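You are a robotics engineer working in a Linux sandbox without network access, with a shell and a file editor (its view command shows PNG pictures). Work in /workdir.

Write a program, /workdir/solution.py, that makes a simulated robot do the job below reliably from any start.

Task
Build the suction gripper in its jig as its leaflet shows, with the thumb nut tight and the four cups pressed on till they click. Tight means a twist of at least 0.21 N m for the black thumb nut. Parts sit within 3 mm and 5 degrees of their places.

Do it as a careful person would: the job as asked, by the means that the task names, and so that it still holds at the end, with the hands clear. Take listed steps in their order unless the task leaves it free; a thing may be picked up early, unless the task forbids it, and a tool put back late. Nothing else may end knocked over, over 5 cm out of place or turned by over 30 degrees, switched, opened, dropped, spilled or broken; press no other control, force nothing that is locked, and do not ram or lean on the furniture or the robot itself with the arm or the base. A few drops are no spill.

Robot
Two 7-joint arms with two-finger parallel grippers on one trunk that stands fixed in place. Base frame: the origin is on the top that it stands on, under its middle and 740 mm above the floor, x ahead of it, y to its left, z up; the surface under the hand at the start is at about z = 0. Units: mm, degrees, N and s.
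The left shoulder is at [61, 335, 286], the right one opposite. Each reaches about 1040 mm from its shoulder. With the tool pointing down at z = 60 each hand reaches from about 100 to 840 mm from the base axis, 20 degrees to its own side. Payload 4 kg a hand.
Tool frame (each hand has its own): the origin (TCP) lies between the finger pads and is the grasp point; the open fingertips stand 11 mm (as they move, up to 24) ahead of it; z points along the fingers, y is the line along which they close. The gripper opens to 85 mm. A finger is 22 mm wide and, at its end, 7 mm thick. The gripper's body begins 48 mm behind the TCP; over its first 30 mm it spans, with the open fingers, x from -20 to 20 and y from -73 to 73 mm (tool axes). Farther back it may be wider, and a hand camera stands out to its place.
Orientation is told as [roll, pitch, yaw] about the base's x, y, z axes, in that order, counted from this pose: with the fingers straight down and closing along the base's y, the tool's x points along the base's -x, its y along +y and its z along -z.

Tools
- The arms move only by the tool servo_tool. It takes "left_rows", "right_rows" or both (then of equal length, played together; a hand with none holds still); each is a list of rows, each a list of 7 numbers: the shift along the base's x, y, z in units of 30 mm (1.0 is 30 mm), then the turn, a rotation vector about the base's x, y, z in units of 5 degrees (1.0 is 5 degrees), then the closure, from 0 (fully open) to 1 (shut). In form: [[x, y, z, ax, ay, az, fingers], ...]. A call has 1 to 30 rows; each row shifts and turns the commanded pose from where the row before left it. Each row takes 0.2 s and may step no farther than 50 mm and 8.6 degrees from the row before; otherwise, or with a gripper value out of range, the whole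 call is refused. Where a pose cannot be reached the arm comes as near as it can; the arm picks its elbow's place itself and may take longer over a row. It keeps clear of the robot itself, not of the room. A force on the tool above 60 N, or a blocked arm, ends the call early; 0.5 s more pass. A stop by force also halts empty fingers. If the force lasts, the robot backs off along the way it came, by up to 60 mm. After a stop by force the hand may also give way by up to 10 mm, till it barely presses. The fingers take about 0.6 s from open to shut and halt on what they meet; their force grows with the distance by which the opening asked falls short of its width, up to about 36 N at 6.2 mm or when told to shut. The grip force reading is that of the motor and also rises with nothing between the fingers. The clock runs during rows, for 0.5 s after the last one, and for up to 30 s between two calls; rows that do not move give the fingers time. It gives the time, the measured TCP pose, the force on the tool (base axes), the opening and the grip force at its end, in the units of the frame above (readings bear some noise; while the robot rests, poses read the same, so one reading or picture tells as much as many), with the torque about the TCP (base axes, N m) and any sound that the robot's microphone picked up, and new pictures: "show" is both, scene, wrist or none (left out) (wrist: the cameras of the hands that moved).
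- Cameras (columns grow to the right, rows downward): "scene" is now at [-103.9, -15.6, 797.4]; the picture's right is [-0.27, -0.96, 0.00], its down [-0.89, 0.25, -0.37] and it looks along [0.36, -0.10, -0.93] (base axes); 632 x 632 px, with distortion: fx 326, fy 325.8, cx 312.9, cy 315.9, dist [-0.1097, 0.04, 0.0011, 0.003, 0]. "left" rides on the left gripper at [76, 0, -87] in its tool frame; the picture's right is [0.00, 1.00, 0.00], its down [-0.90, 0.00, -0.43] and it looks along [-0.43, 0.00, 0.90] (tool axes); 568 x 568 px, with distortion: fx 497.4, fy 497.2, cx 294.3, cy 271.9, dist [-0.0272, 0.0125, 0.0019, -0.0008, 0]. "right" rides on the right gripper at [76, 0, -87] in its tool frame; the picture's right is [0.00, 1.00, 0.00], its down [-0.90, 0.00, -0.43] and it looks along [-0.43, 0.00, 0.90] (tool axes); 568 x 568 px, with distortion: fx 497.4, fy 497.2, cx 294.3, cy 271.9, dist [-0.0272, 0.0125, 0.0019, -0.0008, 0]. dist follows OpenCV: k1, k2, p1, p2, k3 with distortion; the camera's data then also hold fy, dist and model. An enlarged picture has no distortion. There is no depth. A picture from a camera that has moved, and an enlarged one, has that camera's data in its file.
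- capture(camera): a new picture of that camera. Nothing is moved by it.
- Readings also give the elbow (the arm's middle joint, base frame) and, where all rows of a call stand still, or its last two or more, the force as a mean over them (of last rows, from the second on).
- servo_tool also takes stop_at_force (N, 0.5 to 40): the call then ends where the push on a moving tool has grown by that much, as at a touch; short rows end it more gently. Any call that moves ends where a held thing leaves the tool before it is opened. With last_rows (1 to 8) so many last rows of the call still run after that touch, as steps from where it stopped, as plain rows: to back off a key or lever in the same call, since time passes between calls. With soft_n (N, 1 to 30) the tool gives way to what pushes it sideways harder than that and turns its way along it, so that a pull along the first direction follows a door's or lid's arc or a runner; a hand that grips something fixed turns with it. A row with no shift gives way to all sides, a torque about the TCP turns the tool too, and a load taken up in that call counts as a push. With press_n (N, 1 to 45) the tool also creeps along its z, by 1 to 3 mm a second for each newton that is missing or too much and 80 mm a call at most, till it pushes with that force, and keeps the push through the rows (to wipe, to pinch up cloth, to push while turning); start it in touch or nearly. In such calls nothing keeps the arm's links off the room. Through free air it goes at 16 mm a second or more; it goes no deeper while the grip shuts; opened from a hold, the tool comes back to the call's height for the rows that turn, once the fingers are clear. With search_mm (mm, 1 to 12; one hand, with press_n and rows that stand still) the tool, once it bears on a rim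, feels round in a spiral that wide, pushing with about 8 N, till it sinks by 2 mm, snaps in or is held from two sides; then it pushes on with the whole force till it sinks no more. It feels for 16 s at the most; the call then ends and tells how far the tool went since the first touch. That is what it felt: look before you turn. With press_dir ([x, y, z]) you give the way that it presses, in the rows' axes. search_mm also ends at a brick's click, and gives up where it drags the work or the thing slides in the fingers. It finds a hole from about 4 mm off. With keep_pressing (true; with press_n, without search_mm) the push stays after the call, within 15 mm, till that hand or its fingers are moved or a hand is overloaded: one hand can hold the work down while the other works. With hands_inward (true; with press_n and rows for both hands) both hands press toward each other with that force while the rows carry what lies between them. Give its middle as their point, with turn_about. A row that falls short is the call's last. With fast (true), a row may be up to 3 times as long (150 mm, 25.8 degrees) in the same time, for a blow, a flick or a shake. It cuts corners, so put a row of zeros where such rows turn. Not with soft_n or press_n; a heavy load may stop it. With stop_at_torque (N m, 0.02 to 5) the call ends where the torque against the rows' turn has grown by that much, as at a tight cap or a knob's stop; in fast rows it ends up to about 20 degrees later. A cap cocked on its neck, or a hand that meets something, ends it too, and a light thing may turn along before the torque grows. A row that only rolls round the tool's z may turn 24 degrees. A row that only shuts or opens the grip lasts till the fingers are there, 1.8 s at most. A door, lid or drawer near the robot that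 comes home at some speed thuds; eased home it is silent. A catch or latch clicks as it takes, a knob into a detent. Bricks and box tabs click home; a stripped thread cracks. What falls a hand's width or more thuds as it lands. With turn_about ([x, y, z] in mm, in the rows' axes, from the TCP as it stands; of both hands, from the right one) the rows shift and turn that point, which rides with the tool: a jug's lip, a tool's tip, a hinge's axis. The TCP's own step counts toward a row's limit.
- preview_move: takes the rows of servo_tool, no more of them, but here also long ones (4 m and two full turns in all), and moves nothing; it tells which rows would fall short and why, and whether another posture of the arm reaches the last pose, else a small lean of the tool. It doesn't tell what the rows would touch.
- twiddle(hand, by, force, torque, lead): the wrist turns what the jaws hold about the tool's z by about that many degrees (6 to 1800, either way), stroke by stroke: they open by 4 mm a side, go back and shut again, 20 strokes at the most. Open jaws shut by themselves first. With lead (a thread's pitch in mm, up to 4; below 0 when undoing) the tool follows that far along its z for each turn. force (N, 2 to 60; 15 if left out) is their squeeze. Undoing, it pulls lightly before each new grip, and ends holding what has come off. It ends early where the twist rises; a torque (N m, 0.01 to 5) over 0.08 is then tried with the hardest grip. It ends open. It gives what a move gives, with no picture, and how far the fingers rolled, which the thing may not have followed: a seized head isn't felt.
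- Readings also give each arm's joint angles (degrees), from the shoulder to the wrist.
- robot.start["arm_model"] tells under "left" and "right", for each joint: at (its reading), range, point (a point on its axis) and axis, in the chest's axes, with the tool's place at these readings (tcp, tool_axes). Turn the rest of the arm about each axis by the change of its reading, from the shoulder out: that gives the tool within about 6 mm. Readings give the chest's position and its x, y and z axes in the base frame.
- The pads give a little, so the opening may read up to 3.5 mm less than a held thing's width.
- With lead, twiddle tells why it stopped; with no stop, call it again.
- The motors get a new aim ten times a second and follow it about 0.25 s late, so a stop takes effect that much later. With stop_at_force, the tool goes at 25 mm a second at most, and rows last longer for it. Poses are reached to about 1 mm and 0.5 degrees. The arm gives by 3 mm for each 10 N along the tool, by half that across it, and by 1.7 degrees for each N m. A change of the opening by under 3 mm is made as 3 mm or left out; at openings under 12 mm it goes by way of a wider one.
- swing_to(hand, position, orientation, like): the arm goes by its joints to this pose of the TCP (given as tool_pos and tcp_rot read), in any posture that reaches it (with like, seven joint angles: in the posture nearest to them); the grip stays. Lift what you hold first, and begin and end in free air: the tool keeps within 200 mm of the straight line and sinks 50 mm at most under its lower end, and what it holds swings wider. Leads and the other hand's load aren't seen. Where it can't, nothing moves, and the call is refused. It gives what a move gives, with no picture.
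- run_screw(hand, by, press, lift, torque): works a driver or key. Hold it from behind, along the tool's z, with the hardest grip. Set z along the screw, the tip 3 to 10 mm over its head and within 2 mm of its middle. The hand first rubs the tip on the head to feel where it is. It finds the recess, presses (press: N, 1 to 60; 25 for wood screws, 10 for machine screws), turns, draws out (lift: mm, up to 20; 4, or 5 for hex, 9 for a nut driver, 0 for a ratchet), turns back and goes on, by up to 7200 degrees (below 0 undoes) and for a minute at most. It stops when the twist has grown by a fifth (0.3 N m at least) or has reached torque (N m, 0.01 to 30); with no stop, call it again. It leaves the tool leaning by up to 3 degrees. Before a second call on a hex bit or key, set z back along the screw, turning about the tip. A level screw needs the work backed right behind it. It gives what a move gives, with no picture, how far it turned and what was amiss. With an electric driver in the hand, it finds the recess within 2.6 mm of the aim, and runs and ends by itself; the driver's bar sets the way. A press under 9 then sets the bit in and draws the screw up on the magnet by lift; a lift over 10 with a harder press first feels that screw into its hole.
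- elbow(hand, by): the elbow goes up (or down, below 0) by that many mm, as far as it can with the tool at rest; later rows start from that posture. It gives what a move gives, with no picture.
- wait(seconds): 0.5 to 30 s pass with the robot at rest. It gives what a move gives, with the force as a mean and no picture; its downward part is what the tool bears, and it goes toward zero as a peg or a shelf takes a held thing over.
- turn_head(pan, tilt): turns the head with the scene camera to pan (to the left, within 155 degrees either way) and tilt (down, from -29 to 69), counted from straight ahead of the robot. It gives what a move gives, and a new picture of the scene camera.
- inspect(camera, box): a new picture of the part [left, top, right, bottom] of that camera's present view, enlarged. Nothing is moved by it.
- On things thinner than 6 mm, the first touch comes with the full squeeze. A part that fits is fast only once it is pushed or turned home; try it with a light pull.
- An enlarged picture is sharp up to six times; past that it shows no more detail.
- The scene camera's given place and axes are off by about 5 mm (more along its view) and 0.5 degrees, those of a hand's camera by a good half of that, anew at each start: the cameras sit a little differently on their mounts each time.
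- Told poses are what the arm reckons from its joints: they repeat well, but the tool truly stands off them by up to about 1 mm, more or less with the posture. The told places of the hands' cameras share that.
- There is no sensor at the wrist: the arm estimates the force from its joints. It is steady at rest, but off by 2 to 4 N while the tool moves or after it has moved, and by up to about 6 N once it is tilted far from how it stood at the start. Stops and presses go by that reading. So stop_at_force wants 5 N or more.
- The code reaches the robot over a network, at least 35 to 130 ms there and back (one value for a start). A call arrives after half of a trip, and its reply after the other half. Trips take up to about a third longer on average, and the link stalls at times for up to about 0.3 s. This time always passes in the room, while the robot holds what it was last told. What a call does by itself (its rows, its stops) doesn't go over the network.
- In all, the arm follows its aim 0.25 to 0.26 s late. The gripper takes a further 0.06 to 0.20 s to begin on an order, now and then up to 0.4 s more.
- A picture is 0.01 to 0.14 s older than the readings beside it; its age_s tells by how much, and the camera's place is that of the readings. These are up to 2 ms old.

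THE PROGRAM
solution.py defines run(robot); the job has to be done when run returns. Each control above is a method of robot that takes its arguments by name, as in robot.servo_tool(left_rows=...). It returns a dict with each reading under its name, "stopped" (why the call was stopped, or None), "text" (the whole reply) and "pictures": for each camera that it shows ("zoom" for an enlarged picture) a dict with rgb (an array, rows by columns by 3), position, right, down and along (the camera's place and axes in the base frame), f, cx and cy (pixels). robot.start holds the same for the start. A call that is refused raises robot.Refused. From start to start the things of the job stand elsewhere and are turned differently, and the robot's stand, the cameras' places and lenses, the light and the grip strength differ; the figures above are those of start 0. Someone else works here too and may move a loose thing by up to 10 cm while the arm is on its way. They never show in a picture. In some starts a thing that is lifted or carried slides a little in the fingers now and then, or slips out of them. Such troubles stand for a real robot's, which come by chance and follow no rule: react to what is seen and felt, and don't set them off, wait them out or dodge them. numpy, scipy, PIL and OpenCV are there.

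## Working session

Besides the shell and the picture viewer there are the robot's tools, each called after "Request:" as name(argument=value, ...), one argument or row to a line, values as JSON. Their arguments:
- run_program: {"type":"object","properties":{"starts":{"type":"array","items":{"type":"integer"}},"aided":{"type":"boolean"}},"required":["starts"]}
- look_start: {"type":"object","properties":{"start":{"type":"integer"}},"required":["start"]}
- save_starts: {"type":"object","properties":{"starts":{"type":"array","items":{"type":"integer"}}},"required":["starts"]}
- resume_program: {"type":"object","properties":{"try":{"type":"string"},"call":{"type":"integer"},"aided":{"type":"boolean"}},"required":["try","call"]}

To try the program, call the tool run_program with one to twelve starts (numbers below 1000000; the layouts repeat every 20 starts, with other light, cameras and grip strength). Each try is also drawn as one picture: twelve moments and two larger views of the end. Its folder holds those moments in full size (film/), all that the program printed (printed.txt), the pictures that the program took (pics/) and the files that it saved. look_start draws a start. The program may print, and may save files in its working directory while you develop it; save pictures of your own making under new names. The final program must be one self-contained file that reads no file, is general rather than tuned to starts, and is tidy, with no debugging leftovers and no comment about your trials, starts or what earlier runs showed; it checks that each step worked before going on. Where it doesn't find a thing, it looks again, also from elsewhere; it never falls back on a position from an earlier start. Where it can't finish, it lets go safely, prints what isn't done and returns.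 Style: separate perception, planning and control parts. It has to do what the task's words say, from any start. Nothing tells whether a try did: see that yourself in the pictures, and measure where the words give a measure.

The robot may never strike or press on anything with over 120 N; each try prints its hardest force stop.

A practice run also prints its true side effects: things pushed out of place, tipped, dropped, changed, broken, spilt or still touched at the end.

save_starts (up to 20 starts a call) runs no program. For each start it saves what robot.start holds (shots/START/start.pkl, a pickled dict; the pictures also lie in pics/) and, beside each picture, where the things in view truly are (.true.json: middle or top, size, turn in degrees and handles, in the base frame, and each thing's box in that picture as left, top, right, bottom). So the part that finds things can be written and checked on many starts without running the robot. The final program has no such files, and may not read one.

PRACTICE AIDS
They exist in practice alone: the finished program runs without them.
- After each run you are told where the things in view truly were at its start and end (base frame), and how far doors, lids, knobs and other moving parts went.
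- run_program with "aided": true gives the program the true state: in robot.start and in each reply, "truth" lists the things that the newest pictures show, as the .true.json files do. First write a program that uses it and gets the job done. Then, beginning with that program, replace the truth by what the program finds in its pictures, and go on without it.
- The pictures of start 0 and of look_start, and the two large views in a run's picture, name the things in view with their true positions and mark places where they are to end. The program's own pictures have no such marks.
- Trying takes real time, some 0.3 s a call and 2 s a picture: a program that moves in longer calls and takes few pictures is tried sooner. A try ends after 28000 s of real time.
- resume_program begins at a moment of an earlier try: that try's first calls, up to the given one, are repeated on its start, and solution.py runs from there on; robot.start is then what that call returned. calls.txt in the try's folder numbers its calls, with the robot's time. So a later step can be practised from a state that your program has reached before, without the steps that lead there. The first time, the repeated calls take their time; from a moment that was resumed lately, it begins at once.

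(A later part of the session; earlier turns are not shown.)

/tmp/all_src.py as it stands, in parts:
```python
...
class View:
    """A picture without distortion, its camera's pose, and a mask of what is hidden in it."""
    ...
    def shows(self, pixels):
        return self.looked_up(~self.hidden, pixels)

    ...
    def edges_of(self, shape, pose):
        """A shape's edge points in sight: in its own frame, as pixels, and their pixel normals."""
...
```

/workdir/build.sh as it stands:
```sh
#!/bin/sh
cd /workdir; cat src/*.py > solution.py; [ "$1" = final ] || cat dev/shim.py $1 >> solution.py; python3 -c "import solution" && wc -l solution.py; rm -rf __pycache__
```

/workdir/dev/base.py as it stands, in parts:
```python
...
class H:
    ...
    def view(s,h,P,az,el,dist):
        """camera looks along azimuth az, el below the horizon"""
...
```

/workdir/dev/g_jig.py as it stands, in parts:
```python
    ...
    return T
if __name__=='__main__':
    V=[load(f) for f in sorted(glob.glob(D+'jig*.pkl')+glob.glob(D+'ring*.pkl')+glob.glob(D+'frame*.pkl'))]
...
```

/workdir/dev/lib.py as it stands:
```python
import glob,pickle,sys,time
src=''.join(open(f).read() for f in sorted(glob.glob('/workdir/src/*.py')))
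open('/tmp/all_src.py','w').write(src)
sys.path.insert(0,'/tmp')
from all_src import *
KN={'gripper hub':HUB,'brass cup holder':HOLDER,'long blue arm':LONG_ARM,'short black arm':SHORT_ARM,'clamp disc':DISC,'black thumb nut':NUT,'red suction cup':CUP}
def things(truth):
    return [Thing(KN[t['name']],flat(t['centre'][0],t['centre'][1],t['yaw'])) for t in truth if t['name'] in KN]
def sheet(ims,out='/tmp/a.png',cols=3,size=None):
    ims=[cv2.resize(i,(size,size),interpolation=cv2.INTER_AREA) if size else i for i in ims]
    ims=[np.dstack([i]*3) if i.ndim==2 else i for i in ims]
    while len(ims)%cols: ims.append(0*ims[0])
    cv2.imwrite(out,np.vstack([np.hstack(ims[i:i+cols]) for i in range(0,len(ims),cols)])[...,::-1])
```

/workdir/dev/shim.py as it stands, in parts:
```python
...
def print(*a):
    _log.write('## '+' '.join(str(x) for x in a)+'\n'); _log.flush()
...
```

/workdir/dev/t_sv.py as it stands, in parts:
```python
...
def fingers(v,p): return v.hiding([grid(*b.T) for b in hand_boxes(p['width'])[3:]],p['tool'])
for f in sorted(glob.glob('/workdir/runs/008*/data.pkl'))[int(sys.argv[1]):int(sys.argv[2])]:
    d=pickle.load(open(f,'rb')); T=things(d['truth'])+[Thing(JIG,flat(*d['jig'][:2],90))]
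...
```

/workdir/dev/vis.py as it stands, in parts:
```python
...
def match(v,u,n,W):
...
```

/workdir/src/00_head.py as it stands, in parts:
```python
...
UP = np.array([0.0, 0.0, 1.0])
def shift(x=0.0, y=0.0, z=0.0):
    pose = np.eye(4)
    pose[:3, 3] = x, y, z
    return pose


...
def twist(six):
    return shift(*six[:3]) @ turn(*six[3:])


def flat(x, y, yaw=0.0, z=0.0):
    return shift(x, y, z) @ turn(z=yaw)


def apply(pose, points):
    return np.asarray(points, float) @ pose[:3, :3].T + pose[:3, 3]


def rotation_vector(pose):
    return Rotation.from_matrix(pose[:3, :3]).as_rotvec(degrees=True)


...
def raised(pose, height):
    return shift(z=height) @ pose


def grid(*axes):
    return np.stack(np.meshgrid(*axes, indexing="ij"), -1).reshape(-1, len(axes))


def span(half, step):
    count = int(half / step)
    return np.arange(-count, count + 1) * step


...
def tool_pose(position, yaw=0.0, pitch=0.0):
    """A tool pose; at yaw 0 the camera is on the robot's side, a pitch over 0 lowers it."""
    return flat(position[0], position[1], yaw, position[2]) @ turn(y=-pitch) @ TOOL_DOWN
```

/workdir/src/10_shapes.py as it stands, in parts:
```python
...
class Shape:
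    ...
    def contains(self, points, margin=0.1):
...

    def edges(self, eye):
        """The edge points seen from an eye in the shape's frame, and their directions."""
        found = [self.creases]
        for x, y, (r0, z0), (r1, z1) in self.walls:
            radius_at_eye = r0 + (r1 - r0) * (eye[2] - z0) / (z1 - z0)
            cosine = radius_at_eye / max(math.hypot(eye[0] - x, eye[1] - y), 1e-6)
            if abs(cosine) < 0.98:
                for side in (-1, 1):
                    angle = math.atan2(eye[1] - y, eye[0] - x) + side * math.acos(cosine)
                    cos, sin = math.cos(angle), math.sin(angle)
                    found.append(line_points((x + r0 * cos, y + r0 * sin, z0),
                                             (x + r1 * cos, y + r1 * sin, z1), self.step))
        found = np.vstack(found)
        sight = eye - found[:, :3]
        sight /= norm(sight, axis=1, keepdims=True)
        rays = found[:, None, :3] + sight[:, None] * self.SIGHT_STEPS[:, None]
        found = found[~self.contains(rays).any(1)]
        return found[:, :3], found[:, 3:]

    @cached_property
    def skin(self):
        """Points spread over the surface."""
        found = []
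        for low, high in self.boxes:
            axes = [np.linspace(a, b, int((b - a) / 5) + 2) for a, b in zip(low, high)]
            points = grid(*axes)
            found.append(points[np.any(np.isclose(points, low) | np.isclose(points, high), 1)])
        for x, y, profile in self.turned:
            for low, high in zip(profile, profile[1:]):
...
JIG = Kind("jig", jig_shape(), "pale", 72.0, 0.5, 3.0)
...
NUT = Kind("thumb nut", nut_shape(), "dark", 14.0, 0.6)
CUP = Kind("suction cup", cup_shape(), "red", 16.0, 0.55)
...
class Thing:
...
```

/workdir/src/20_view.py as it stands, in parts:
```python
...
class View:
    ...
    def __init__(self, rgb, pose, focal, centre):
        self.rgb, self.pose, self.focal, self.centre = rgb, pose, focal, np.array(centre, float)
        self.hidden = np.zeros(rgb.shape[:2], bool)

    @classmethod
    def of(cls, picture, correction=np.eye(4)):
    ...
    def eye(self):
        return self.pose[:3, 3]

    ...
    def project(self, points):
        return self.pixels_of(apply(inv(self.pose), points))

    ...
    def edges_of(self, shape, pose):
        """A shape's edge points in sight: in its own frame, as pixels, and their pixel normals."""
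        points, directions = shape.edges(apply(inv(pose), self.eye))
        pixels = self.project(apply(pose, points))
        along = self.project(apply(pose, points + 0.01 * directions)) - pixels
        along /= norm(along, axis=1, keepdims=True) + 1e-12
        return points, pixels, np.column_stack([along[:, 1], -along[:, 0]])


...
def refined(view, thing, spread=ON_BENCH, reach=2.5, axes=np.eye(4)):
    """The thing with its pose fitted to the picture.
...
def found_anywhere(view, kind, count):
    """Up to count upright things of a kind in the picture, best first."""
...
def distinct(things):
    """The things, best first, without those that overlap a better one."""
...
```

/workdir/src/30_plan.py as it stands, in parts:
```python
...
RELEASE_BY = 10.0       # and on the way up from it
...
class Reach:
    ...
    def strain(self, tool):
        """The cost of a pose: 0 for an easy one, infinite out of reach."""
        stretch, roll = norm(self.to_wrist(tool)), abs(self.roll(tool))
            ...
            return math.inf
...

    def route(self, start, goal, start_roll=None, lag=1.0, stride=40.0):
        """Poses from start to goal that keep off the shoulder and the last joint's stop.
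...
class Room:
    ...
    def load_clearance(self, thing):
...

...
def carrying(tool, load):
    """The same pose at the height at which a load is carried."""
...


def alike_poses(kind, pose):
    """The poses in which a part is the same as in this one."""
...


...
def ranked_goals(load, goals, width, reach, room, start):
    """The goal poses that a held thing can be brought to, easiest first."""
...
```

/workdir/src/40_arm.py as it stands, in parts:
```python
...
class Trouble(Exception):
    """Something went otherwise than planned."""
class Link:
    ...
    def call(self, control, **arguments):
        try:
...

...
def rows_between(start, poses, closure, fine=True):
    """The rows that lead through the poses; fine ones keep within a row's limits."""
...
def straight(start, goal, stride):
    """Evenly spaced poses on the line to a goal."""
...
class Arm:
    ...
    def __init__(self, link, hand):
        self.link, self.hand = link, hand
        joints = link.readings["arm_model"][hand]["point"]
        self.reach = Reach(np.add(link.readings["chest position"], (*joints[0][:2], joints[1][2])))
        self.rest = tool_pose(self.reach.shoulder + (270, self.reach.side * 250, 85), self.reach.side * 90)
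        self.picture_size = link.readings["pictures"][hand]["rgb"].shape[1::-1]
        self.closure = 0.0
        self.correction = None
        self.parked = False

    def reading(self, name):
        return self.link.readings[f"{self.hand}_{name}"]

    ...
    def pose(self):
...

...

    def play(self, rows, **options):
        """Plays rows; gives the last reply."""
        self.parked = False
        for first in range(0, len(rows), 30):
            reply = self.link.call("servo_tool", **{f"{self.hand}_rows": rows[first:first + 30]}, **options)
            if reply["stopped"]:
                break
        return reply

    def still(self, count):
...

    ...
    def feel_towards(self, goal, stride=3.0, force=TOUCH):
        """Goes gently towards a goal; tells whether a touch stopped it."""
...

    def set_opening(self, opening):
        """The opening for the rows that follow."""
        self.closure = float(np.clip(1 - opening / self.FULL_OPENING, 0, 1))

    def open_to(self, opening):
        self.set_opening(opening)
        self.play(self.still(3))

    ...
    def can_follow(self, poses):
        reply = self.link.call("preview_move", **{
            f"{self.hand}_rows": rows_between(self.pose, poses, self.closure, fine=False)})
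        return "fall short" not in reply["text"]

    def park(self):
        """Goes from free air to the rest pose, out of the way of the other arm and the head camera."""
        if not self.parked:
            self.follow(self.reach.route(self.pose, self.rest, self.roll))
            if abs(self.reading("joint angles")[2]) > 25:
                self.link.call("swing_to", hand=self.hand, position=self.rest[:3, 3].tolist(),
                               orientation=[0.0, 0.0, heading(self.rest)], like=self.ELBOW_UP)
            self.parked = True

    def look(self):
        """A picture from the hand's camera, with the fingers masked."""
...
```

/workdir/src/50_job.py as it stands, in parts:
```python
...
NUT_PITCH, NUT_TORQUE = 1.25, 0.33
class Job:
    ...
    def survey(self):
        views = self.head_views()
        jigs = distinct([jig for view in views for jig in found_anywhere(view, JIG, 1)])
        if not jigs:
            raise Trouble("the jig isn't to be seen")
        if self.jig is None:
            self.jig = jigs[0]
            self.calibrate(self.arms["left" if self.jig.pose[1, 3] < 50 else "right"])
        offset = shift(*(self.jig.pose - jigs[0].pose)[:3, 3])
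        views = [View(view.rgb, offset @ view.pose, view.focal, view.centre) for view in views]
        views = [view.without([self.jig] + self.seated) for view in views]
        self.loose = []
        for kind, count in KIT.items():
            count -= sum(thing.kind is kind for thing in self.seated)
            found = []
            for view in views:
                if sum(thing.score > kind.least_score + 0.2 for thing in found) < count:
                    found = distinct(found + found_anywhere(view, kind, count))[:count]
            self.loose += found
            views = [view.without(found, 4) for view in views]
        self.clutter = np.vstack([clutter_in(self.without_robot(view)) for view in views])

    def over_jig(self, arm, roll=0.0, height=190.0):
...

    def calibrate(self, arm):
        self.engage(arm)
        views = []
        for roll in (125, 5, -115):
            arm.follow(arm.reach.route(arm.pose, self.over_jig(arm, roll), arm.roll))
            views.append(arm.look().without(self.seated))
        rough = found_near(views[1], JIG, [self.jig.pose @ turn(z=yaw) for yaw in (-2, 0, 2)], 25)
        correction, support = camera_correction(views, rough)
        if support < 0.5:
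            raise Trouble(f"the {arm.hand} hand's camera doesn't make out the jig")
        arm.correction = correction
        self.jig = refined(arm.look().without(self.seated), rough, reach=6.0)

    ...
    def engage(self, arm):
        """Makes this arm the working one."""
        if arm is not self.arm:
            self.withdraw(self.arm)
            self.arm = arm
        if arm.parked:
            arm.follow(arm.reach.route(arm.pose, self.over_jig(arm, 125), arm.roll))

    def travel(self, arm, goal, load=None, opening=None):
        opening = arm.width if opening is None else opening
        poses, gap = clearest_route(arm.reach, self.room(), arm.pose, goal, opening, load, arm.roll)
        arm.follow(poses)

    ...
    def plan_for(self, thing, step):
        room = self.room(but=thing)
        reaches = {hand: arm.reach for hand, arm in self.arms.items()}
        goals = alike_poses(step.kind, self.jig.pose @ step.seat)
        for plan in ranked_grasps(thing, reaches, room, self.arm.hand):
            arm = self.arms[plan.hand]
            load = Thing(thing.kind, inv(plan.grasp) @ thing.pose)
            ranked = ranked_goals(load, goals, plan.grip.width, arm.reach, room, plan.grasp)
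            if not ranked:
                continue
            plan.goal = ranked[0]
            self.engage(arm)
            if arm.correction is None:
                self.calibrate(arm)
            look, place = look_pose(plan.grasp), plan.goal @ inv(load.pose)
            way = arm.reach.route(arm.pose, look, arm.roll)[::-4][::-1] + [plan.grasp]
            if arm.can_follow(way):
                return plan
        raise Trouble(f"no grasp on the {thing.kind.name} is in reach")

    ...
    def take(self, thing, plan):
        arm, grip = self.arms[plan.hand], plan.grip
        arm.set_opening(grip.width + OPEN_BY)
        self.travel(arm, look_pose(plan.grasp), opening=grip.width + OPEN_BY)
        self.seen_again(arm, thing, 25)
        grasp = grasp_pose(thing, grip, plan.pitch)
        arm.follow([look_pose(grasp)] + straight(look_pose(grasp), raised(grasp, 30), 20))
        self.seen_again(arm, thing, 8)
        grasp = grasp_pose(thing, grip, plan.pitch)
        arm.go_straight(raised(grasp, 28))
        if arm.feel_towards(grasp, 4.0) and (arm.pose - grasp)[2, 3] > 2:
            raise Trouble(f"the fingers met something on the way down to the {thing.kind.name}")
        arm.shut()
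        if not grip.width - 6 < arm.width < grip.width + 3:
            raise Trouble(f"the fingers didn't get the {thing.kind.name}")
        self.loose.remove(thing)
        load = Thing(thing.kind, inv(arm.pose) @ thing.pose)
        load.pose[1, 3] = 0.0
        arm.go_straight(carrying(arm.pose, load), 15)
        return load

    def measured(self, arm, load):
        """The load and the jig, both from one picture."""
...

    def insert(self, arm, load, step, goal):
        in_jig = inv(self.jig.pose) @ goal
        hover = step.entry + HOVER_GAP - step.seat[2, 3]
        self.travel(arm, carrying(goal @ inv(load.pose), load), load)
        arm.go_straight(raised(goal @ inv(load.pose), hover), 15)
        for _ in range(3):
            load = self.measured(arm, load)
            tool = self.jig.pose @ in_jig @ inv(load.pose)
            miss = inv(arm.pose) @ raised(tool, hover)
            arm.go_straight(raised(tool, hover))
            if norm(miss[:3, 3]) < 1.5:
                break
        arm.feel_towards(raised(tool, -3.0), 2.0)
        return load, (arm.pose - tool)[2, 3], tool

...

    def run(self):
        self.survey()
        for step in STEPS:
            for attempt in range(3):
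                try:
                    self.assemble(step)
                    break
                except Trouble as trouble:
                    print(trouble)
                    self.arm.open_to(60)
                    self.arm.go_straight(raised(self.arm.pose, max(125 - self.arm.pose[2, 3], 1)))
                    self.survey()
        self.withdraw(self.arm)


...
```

```bash
cd /workdir && cat > dev/fits.py <<'E'
from lib import *
from PIL import Image
import os
K={k.name:k for k in list(KN.values())+[JIG]}
def load(run):
    F=pickle.load(open(run+'/fits.pkl','rb'))
    for f in F:
        fn=glob.glob(f"{run}/pics/{f['n']:03d}_zoom.png")
        rgb=np.array(Image.open(fn[0]).convert('RGB')); v=View(rgb,f['pose'],f['f'],f['c']); v.hidden=np.unpackbits(f['hidden'])[:v.hidden.size].reshape(v.hidden.shape)>0
        f['view']=v; f['K']=K[f['kind']]
    return F
def draw(v,k,pose,size=500,crop=True):
    pts,px,n=v.edges_of(k.shape,pose); ok=v.shows(px)
    c=(px.min(0)+px.max(0))/2; h=np.ptp(px,axis=0).max()/2+25
    if not crop or k is JIG: c=np.array([284,284]); h=284
    s=size/(2*h); M=np.array([[s,0,(h-c[0])*s],[0,s,(h-c[1])*s]])
    im=cv2.warpAffine(v.rgb,M,(size,size),flags=cv2.INTER_CUBIC)
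    im=(255*(im/255.)**.75).astype(np.uint8)
    for q,o in zip(px,ok):
        if o: cv2.circle(im,tuple(np.rint((q*s+M[:,2])*8).astype(int)),9,(0,255,0),-1,cv2.LINE_AA,3)
    return np.ascontiguousarray(im[::-1,::-1])
if __name__=='__main__':
    run=glob.glob('/workdir/runs/'+sys.argv[1]+'*')[0]; F=load(run); ims=[]
    for a in sys.argv[2:]:
        n=int(a.rstrip('jpr')); G=[f for f in F if f['n']==n and (f['kind']=='jig')==a.endswith('j')]
        if a.endswith('r') or not G: im=cv2.resize(np.array(Image.open(glob.glob(f'{run}/pics/{n:03d}_*.png')[0]).convert('RGB'))[::-1,::-1],(450,450)); s=''
        else: f=max(G,key=lambda f:f['score']); im=draw(f['view'],f['K'],f['before' if a.endswith('p') else 'after'],450); s=f"{f['score']:.2f}"
        cv2.putText(im,f"{a} {s}",(4,16),0,.55,(255,255,0),1,cv2.LINE_AA); ims.append(im)
    sheet(ims,cols=min(4,len(ims)))
E
cd dev; grep -B1 "fit" ../runs/009_start0/log.txt | grep inspect | awk '{printf "%s ",$1}'; python3 fits.py 009 26 31 44 98j 116 136 154 172
```

```text
26 31 44 49 62 67 80 85 98 103 116 118 123 136 141 154 159 172 183 Traceback (most recent call last):
  File "/workdir/dev/fits.py", line 23, in <module>
    run=glob.glob('/workdir/runs/'+sys.argv[1]+'*')[0]; F=load(run); ims=[]
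                                                          ~~~~^^^^^
  File "/workdir/dev/fits.py", line 9, in load
    rgb=np.array(Image.open(fn[0]).convert('RGB')); v=View(rgb,f['pose'],f['f'],f['c']); v.hidden=np.unpackbits(f['hidden'])[:v.hidden.size].reshape(v.hidden.shape)>0
                            ~~^^^
IndexError: list index out of range
```

View /tmp/a.png

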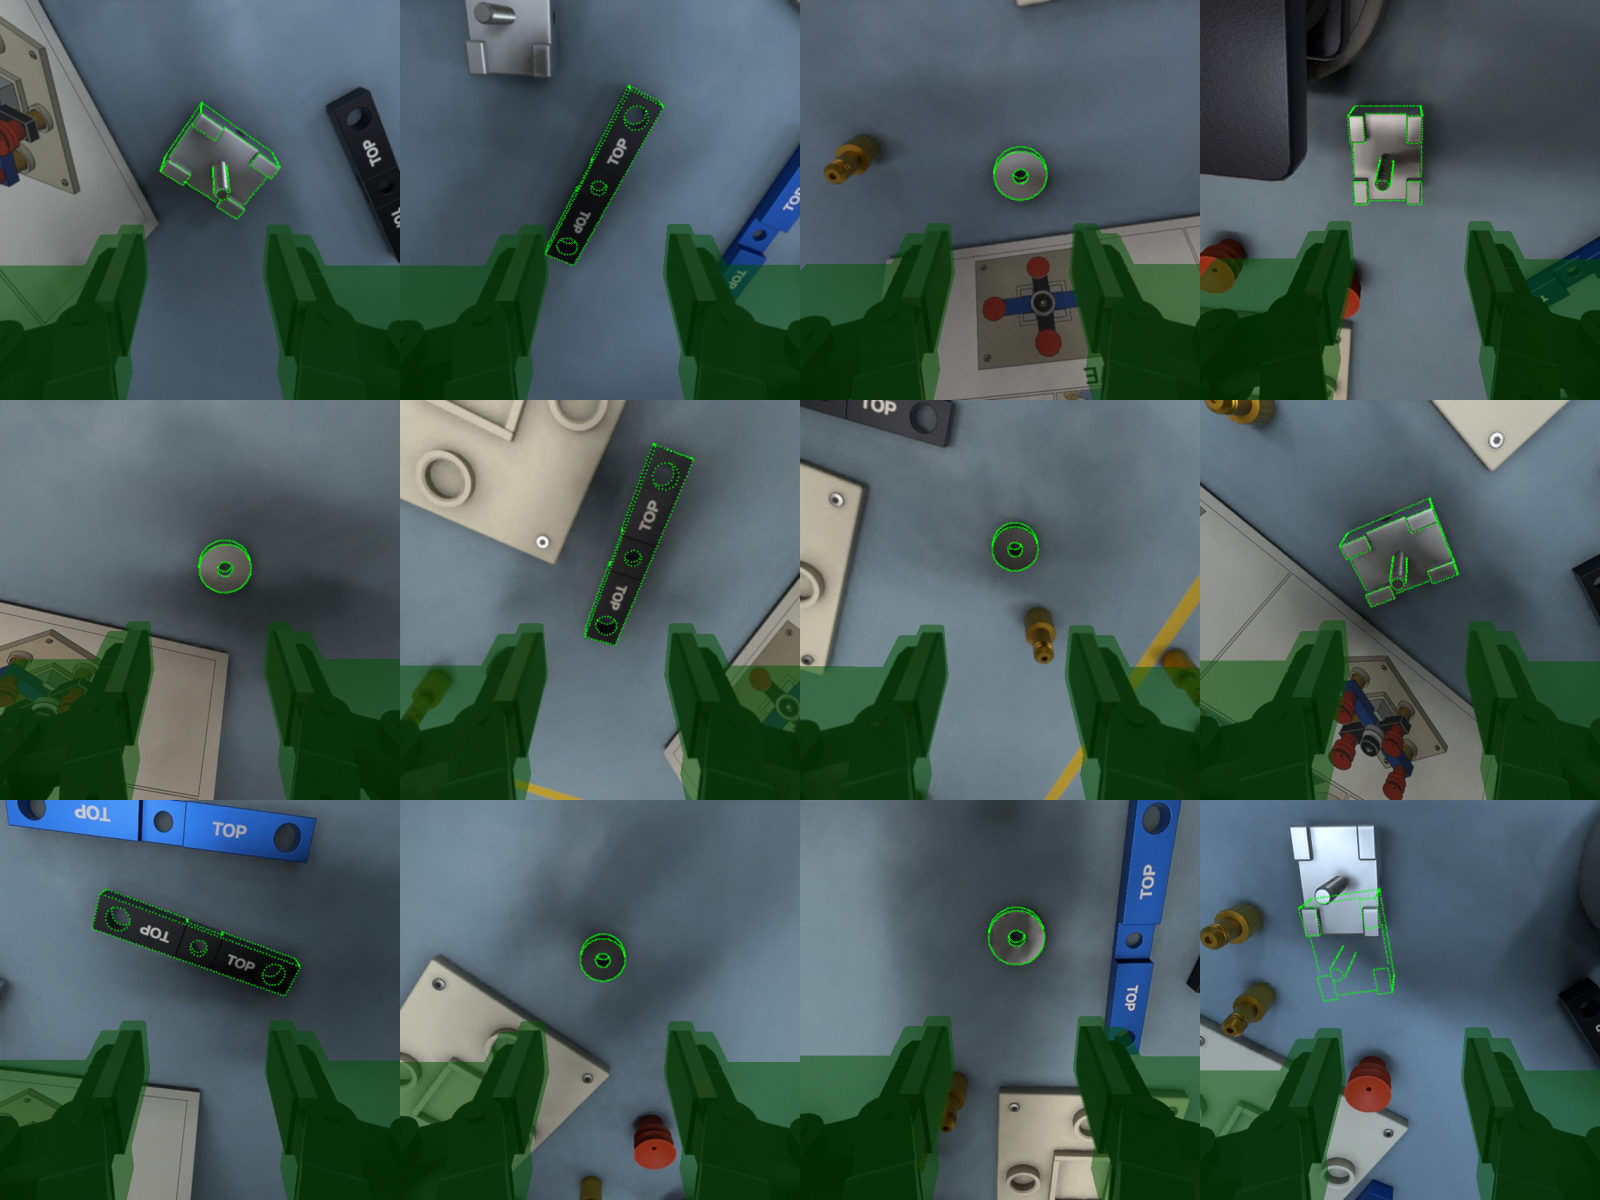

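```bash
cd /workdir && ls runs/009_start0/pics/*.png | xargs -n1 basename | tr '\n' ' '; sed -n 12,20p runs/009_start0/calls.txt | cut -c1-100
```

```text
000_left.png 000_right.png 000_scene.png 006_scene.png 007_zoom.png 008_zoom.png 012_zoom.png 015_zoom.png 017_zoom.png 018_zoom.png 023_zoom.png 025_zoom.png 034_zoom.png 040_zoom.png 045_zoom.png 047_zoom.png 056_zoom.png 062_zoom.png 067_zoom.png 069_zoom.png 078_zoom.png 084_zoom.png 088_zoom.png 091_zoom.png 099_zoom.png 105_zoom.png 109_zoom.png 112_zoom.png 120_zoom.png 126_zoom.png 130_zoom.png 132_zoom.png 140_zoom.png 142_zoom.png 148_zoom.png 153_zoom.png 155_zoom.png 163_zoom.png 169_zoom.png 173_zoom.png 175_zoom.png 183_zoom.png 189_zoom.png 193_zoom.png 195_zoom.png 203_zoom.png 215_zoom.png 220_zoom.png 222_zoom.png 232_scene.png 233_zoom.png 234_zoom.png 12 34.5 s servo_tool
13 34.5 s inspect
14 35.3 s inspect
15 38.9 s preview_move
16 44.2 s servo_tool
17 44.3 s inspect
18 46.4 s servo_tool
19 46.4 s inspect
20 47.7 s servo_tool
```

```bash
cd /workdir && python3 - <<'E'
s=open('dev/fits.py').read()
s=s.replace("def load(run):\n","def picmap(run):\n    N=[int(l.split()[0]) for l in open(run+'/log.txt') if ' inspect ' in l and not l.startswith('#')]\n    return dict(zip(N,sorted(glob.glob(run+'/pics/*_zoom.png'),key=lambda f:int(f.split('/')[-1].split('_')[0]))))\ndef load(run,only=None):\n    M=picmap(run)\n")
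s=s.replace("    for f in F:\n        fn=glob.glob(f\"{run}/pics/{f['n']:03d}_zoom.png\")","    F=[f for f in F if only is None or only(f)]\n    for f in F:\n        fn=[M[max(k for k in M if k<=f['n'])]]")
s=s.replace("glob.glob(f'{run}/pics/{n:03d}_*.png')[0]","picmap(run)[n]").replace("F=load(run);","F=load(run,lambda f:f['n'] in [int(a.rstrip('jpr')) for a in sys.argv[2:]]);")
s=s.replace("if __name__=='__main__':","if __name__=='__main__':\n    os.system('rm -f /tmp/a.png')")
open('dev/fits.py','w').write(s)
E
cd dev; python3 fits.py 009 26 31 44 98j 116 136 154 172
```

```text
(no output)
```

View /tmp/a.png

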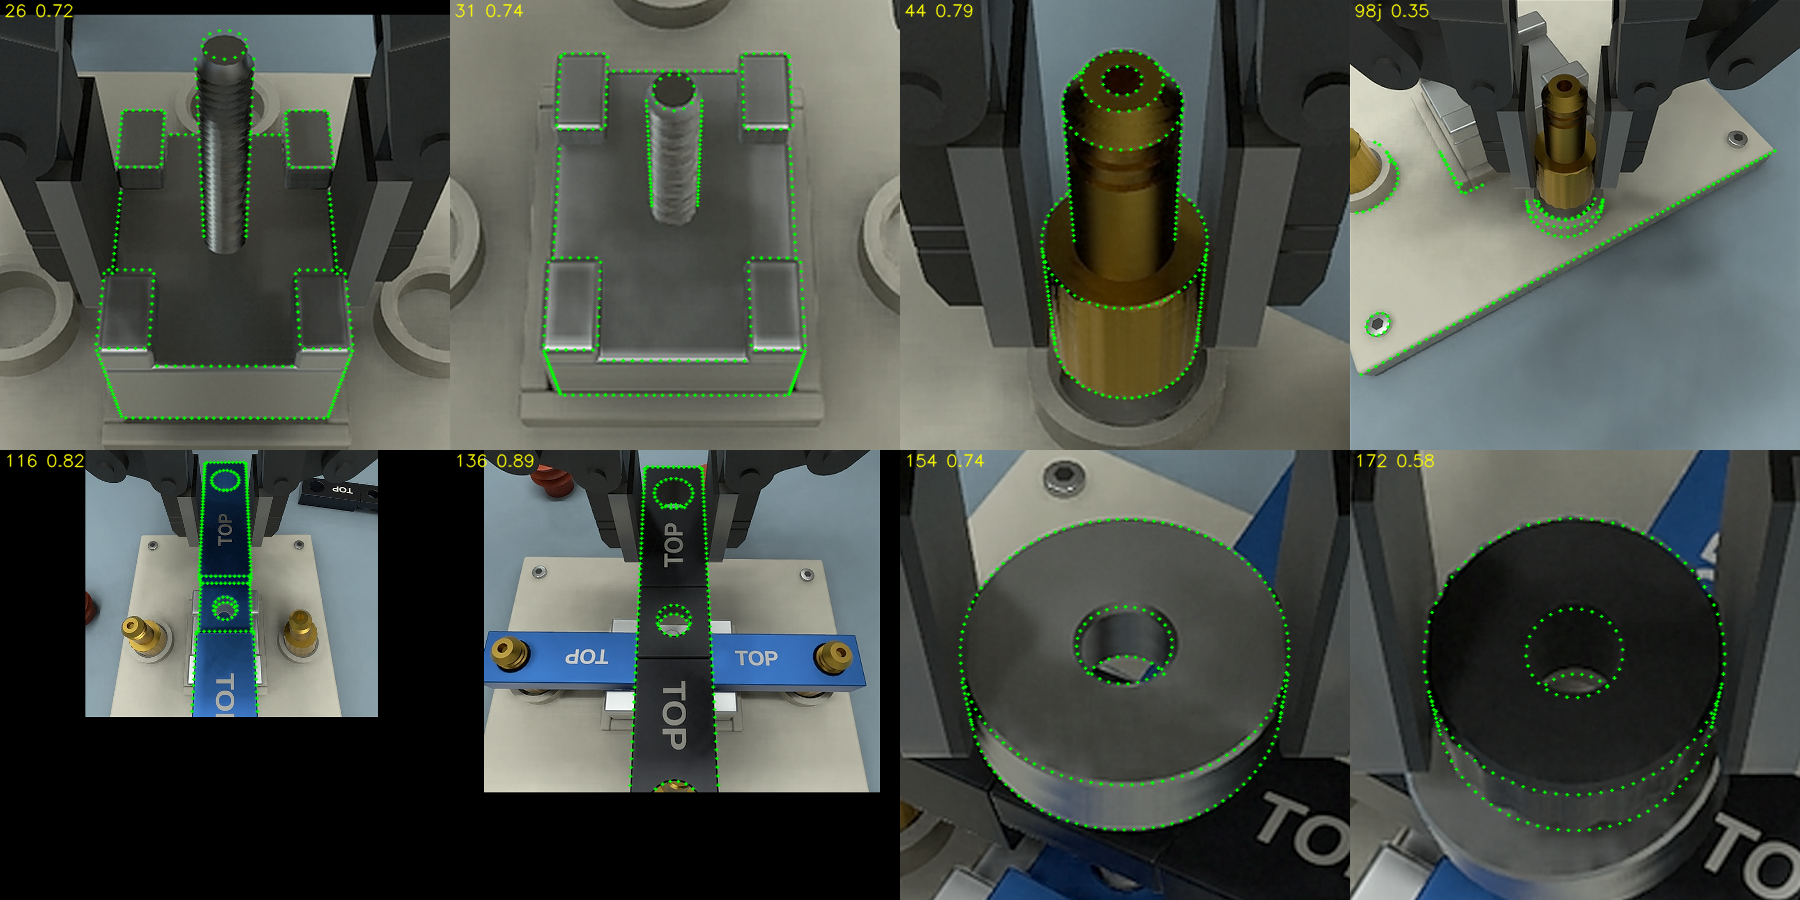

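```bash
cd /workdir && grep -A2 "^191 " runs/009_start0/log.txt | cut -c1-150; python3 - <<'E'
s=open('src/40_arm.py').read()
s=s.replace('''        self.parked = False

    def reading''','''        self.parked = False
        self.lose_aim()

    def reading''')
i=s.index('    def play(self'); j=s.index('    def set_opening')
s=s[:i]+'''    def lose_aim(self):
        """Takes the measured pose for the commanded one, after a move that the robot steered."""
        self.aim, self.aim_checks = self.pose, 1

    def check_aim(self):
        """Draws the reckoned commanded pose towards the mean of where the tool comes to rest."""
        self.aim_checks += 1
        share, error = max(1 / self.aim_checks, 0.15), inv(self.aim) @ self.pose
        self.aim = self.aim @ twist(share * np.r_[error[:3, 3], rotation_vector(error)])

    def play(self, poses, still=0, **options):
        """Goes through the poses and then stands still for some rows; gives the last reply."""
        self.parked = False
        rows = rows_between(self.aim, poses, self.closure) + [[0.0] * 6 + [self.closure]] * still
        for first in range(0, len(rows), 30):
            reply = self.link.call("servo_tool", **{f"{self.hand}_rows": rows[first:first + 30]}, **options)
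            if reply["stopped"] or "press_n" in options:
                self.lose_aim()
                return reply
        if poses:
            self.aim = poses[-1]
        return reply

    def follow(self, poses):
        """Goes through free air and checks that it got there."""
        reply = self.play(poses, still=2)
        if reply["stopped"]:
            raise Trouble(f"the {self.hand} arm stopped: {reply['stopped']}")
        miss = inv(self.pose) @ poses[-1]
        if norm(miss[:3, 3]) > 5 or norm(rotation_vector(miss)) > 3:
            self.lose_aim()
            raise Trouble(f"the {self.hand} arm fell short of its aim")
        self.check_aim()

    def route_to(self, goal, lag=1.0):
        return self.reach.route(self.aim, goal, self.roll, lag)

    def go_straight(self, goal, stride=25.0):
        self.follow(straight(self.aim, goal, stride))

    def feel_down(self, depth, stride=3.0, force=TOUCH):
        """Goes gently down; tells whether a touch stopped it."""
        start, checks = self.aim, self.aim_checks
        reply = self.play(straight(start, raised(start, -depth), stride), still=1, stop_at_force=force)
        if reply["stopped"] and norm((self.pose - start)[:2, 3]) < 2.5:
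            self.aim, self.aim_checks = raised(start, (self.pose - start)[2, 3]), min(checks, 3)
        return bool(reply["stopped"])

    def press_down(self, force, rows, **options):
        return self.play([], still=rows, press_n=force, press_dir=[0.0, 0.0, -1.0], **options)

'''+s[j:]
s=s.replace("self.play(self.still(3))","self.play([], still=3)").replace("rows_between(self.pose, poses, self.closure, fine=False)","rows_between(self.aim, poses, self.closure, fine=False)")
s=s.replace("self.follow(self.reach.route(self.pose, self.rest, self.roll))","self.follow(self.route_to(self.rest))").replace("like=self.ELBOW_UP)\n","like=self.ELBOW_UP)\n                self.lose_aim()\n")
open('src/40_arm.py','w').write(s)

s=open('src/20_view.py').read()
s=s.replace('''        self.hidden = np.zeros(rgb.shape[:2], bool)
''','''        self.hidden = np.zeros(rgb.shape[:2], bool)
        self.blockers = []
''')
s=s.replace('''    @cached_property
    def tones''','''    def among(self, things):
        """The same view, knowing that these things hide what lies behind them."""
        other = copy.copy(self)
        other.blockers = things
        return other

    @cached_property
    def tones''')
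s=s.replace('''        pixels = self.project(apply(pose, points))
        along''','''        for other in self.blockers:
            free = other.kind.shape.in_sight(apply(inv(other.pose) @ pose, points),
                                             apply(inv(other.pose), self.eye), -0.5)
            points, directions = points[free], directions[free]
        pixels = self.project(apply(pose, points))
        along''')
open('src/20_view.py','w').write(s)
s=open('src/10_shapes.py').read()
s=s.replace('''        sight = eye - found[:, :3]
        sight /= norm(sight, axis=1, keepdims=True)
        rays = found[:, None, :3] + sight[:, None] * self.SIGHT_STEPS[:, None]
        found = found[~self.contains(rays).any(1)]
''','''        found = found[self.in_sight(found[:, :3], eye)]
''')
s=s.replace('''    def edges(self, eye):''','''    def in_sight(self, points, eye, margin=0.1):
        """Which points the shape doesn't hide from an eye."""
        sight = (eye - points) / norm(eye - points, axis=1, keepdims=True)
        rays = points[:, None] + sight[:, None] * self.SIGHT_STEPS[:, None]
        return ~self.contains(rays, margin).any(1)

    def edges(self, eye):''')
open('src/10_shapes.py','w').write(s)

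s=open('src/50_job.py').read()
s=s.replace("arm.reach.route(arm.pose, self.over_jig(arm, roll), arm.roll)","arm.route_to(self.over_jig(arm, roll))").replace("arm.reach.route(arm.pose, self.over_jig(arm, 125), arm.roll)","arm.route_to(self.over_jig(arm, 125))").replace("arm.reach.route(arm.pose, look, arm.roll)","arm.route_to(look)").replace("self.room(), arm.pose, goal","self.room(), arm.aim, goal")
s=s.replace('''        jigs = distinct([jig for view in views for jig in found_anywhere(view, JIG, 1)])
        if not jigs:
            raise Trouble("the jig isn't to be seen")
        if self.jig is None:
            self.jig = jigs[0]
            self.calibrate(self.arms["left" if self.jig.pose[1, 3] < 50 else "right"])
        offset = shift(*(self.jig.pose - jigs[0].pose)[:3, 3])
        views = [View(view.rgb, offset @ view.pose,''','''        if self.jig is None:
            jigs = distinct([jig for view in views for jig in found_anywhere(view, JIG, 1)])
            if not jigs:
                raise Trouble("the jig isn't to be seen")
            self.jig = jigs[0]
            self.calibrate(self.arms["left" if self.jig.pose[1, 3] < 50 else "right"])
            self.head_offset = shift(*(self.jig.pose - jigs[0].pose)[:3, 3])
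        views = [View(view.rgb, self.head_offset @ view.pose,''')
s=s.replace('''        arm.go_straight(raised(grasp, 28))
        if arm.feel_towards(grasp, 4.0) and''','''        arm.go_straight(raised(grasp, 28))
        if arm.feel_down(28, 4.0) and''').replace("grip.width - 6 <","grip.width - 14 <")
s=s.replace("arm.go_straight(carrying(arm.pose, load), 15)","arm.go_straight(carrying(arm.aim, load), 15)")
i=s.index('        for _ in range(3):\n            load = self.measured'); j=s.index('    def run(self)')
s=s[:i]+'''        for attempt in range(4):
            for _ in range(3):
                load = self.measured(arm, load)
                tool = self.jig.pose @ in_jig @ inv(load.pose)
                miss = inv(arm.pose) @ raised(tool, hover)
                arm.go_straight(raised(tool, hover))
                if norm(miss[:3, 3]) < 2.0:
                    break
            arm.feel_down(hover + 3.0, 2.0)
            gap = (arm.pose - tool)[2, 3]
            print(step.kind.name, "gap", round(gap, 1))
            if gap < 1.8 or step.kind in (NUT, CUP):
                break
            arm.go_straight(raised(tool, hover), 8)
        return load, tool

    def set_down(self, arm, load, thing):
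        room = self.room()
        spots = [flat(x, y) for x, y in grid(np.arange(200, 460, 20.0), self.jig.pose[1, 3] + span(200, 20.0))]
        spots = [s for s in spots if arm.reach.strain(tool_pose(s[:3, 3] + 30 * UP, arm.reach.side * 150)) == 0]
        spot = max(spots, key=lambda s: room.load_clearance(Thing(load.kind, s)))
        goal = ranked_goals(load, alike_poses(load.kind, spot), arm.width, arm.reach, room, arm.aim)[0]
        tool = goal @ inv(load.pose)
        self.travel(arm, carrying(tool, load), load)
        arm.go_straight(raised(tool, 10), 15)
        arm.feel_down(13, 2.0)
        arm.open_to(arm.width + RELEASE_BY)
        arm.go_straight(raised(tool, 90))
        thing.pose = goal
        self.loose.append(thing)

    def assemble(self, step):
        thing = min((t for t in self.loose if t.kind is step.kind), key=lambda t: -t.score)
        plan = self.plan_for(thing, step)
        arm = self.arms[plan.hand]
        load = self.take(thing, plan)
        if step.kind is NUT and plan.pitch:
            self.set_down(arm, load, thing)
            plan = self.plan_for(thing, step)
            arm = self.arms[plan.hand]
            load = self.take(thing, plan)
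        load, tool = self.insert(arm, load, step, plan.goal)
        if step.kind is NUT:
            for _ in range(6):
                reply = self.link.call("twiddle", hand=arm.hand, by=1800, lead=NUT_PITCH, torque=NUT_TORQUE)
                arm.lose_aim()
                if reply["fingers rolled"] < 1700:
                    break
        if step.kind is CUP:
            arm.press_down(28, 12)
            print("pressed", (arm.pose - tool)[:3, 3])
        arm.open_to(plan.grip.width + RELEASE_BY)
        arm.go_straight(raised(tool, 75))
        seen = refined(arm.look().among([self.jig] + self.seated), Thing(step.kind, self.jig.pose @ step.seat), (1.5, 1.5, 3, 2, 2, 2))
        self.seated.append(Thing(step.kind, self.jig.pose @ step.seat))
        if arm.pose[2, 3] < 115:
            arm.go_straight(raised(arm.aim, 120 - arm.pose[2, 3]))

'''+s[j:]
s=s.replace("raised(self.arm.pose, max(","raised(self.arm.aim, max(")
open('src/50_job.py','w').write(s)
E
cat > dev/lg.py <<'E'
import sys,re,glob
# compact log: lg.py run [from to] ; -a all lines
a=[x for x in sys.argv[1:] if x!='-a']; full='-a' in sys.argv
for run in sorted(glob.glob('/workdir/runs/'+a[0]+'*')):
    lo,hi=(int(a[1]),int(a[2])) if len(a)>1 else (0,9999); n=0; print('=====',run.split('/')[-1])
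    for l in open(run+'/log.txt'):
        l=l.rstrip()
        m=re.match(r' *(\d+) t',l)
        if m: n=int(m[1])
        if not lo<=n<=hi: continue
        l=l.replace('stopped in row','row').replace('the force on the tool changed by as much as was asked; the commanded pose now lies on the row\'s line, as far along as the tool got','TOUCH').replace('servo_t ','').replace(', ',',').replace("{'stop_at_force': 7.0}",'sf')
        l=re.sub(r' T\[.*?\]','',l); l=re.sub(r' KEYS.*','',l); l=re.sub(r'\((left|right) hand\): ','',l)
        if l.startswith('##'): print(f'{n}',l[2:].strip()[:300])
        elif not m: print(l[:200])
        elif full and 'inspect' not in l or ('STOP' in l and not l.endswith('TOUCH | ')) or 'short' in l: print(l[:430])
E
./build.sh
```

```text
191 t325 servo_t n9 d[-0.3, 0.3, -28.3] l {'stop_at_force': 7.0} p[208.2, -76.5, 26.5] r[0.0, 0.4, 165.0] F[-2.1, 0.3, 0.1] w49.9 j-2,-57 T[-0.03, -0.
192 t326 servo_t n3 d[0.0, 0.0, 0.0] l  p[208.4, -76.3, 27.4] r[-0.1, 0.4, 165.0] F[-1.8, 0.0, 2.9] w20.8 j-2,-57 T[0.13, -0.13, -0.45] STOP=None | le
## the fingers didn't get the suction cup
1358 solution.py
```

Request:
run_program(
  starts=[0],
)

```text
start 0: the program ran to its end; ended at 482 s after 295 calls; force stops 0; side effects: none; picture: runs/011_start0/film.png
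truly, at the start (base frame, mm): gripper hub middle [468.0, -164.0, 31.0], turned -107.0 degrees; brass cup holder middle [256.0, 26.0, 23.0], turned -175.0 degrees; brass cup holder middle [354.0, -268.0, 23.0], turned -106.0 degrees; brass cup holder middle [489.0, -51.0, 23.0], turned -120.0 degrees; brass cup holder middle [288.0, -235.0, 23.0], turned 142.0 degrees; long blue arm middle [395.0, 146.0, 7.0], turned -51.0 degrees; short black arm middle [452.0, 29.0, 7.0], turned 169.0 degrees; clamp disc middle [248.0, 118.0, 5.0], turned -147.0 degrees; black thumb nut middle [236.0, -346.0, 7.0], turned 35.0 degrees; red suction cup middle [209.0, -77.0, 15.0], turned -112.0 degrees; red suction cup middle [436.0, -251.0, 15.0], turned 61.0 degrees; red suction cup middle [372.0, -410.0, 15.0], turned 11.0 degrees; red suction cup middle [184.0, -181.0, 15.0], turned 141.0 degrees; gripper leaflet middle [634.0, -100.0, 133.0], turned -90.0 degrees; black top cover middle [405.0, -470.0, 9.0], turned -180.0 degrees; green light insert middle [305.0, -490.0, 16.0], turned -180.0 degrees
truly, at the end (base frame, mm): gripper hub middle [320.0, -100.0, 41.0], turned -90.0 degrees; brass cup holder middle [316.0, -22.0, 29.0], turned -167.0 degrees; brass cup holder middle [270.0, -100.0, 33.0], turned -76.0 degrees; brass cup holder middle [370.0, -100.0, 33.0], turned -86.0 degrees; brass cup holder middle [314.0, -155.0, 28.0], turned -167.0 degrees; long blue arm middle [321.0, -101.0, 44.0], turned -91.0 degrees; short black arm middle [321.0, -101.0, 44.0], turned 180.0 degrees; clamp disc middle [321.0, -101.0, 56.0], turned -139.0 degrees; black thumb nut middle [320.0, -100.0, 69.0], turned 28.0 degrees; red suction cup middle [436.0, -251.0, 15.0],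 turned 61.0 degrees; red suction cup middle [372.0, -410.0, 15.0], turned 11.0 degrees; red suction cup middle [328.0, -36.0, 96.0], turned 127.0 degrees; gripper leaflet middle [634.0, -100.0, 133.0], turned -90.0 degrees; orange lens middle [395.0, -570.0, 26.0], turned -180.0 degrees; black terminal base middle [285.0, -580.0, 21.0], turned -180.0 degrees; green light insert middle [305.0, -490.0, 16.0], turned -180.0 degrees
], 1)))
    ~~~~~~~~~~~~~~~~~~~~^^^^^^^^^^^^^^^^^^^^^^^^^^^^^^^^^^^^^^^^^^^^^^^^^^^^^^^^^
  File "solution.py", line 1023, in go_straight
    self.follow(straight(self.aim, goal, stride))
    ~~~~~~~~~~~^^^^^^^^^^^^^^^^^^^^^^^^^^^^^^^^^^
  File "solution.py", line 1016, in follow
    raise Trouble(f"the {self.hand} arm fell short of its aim")
<run_path>.Trouble: the left arm fell short of its aim
```

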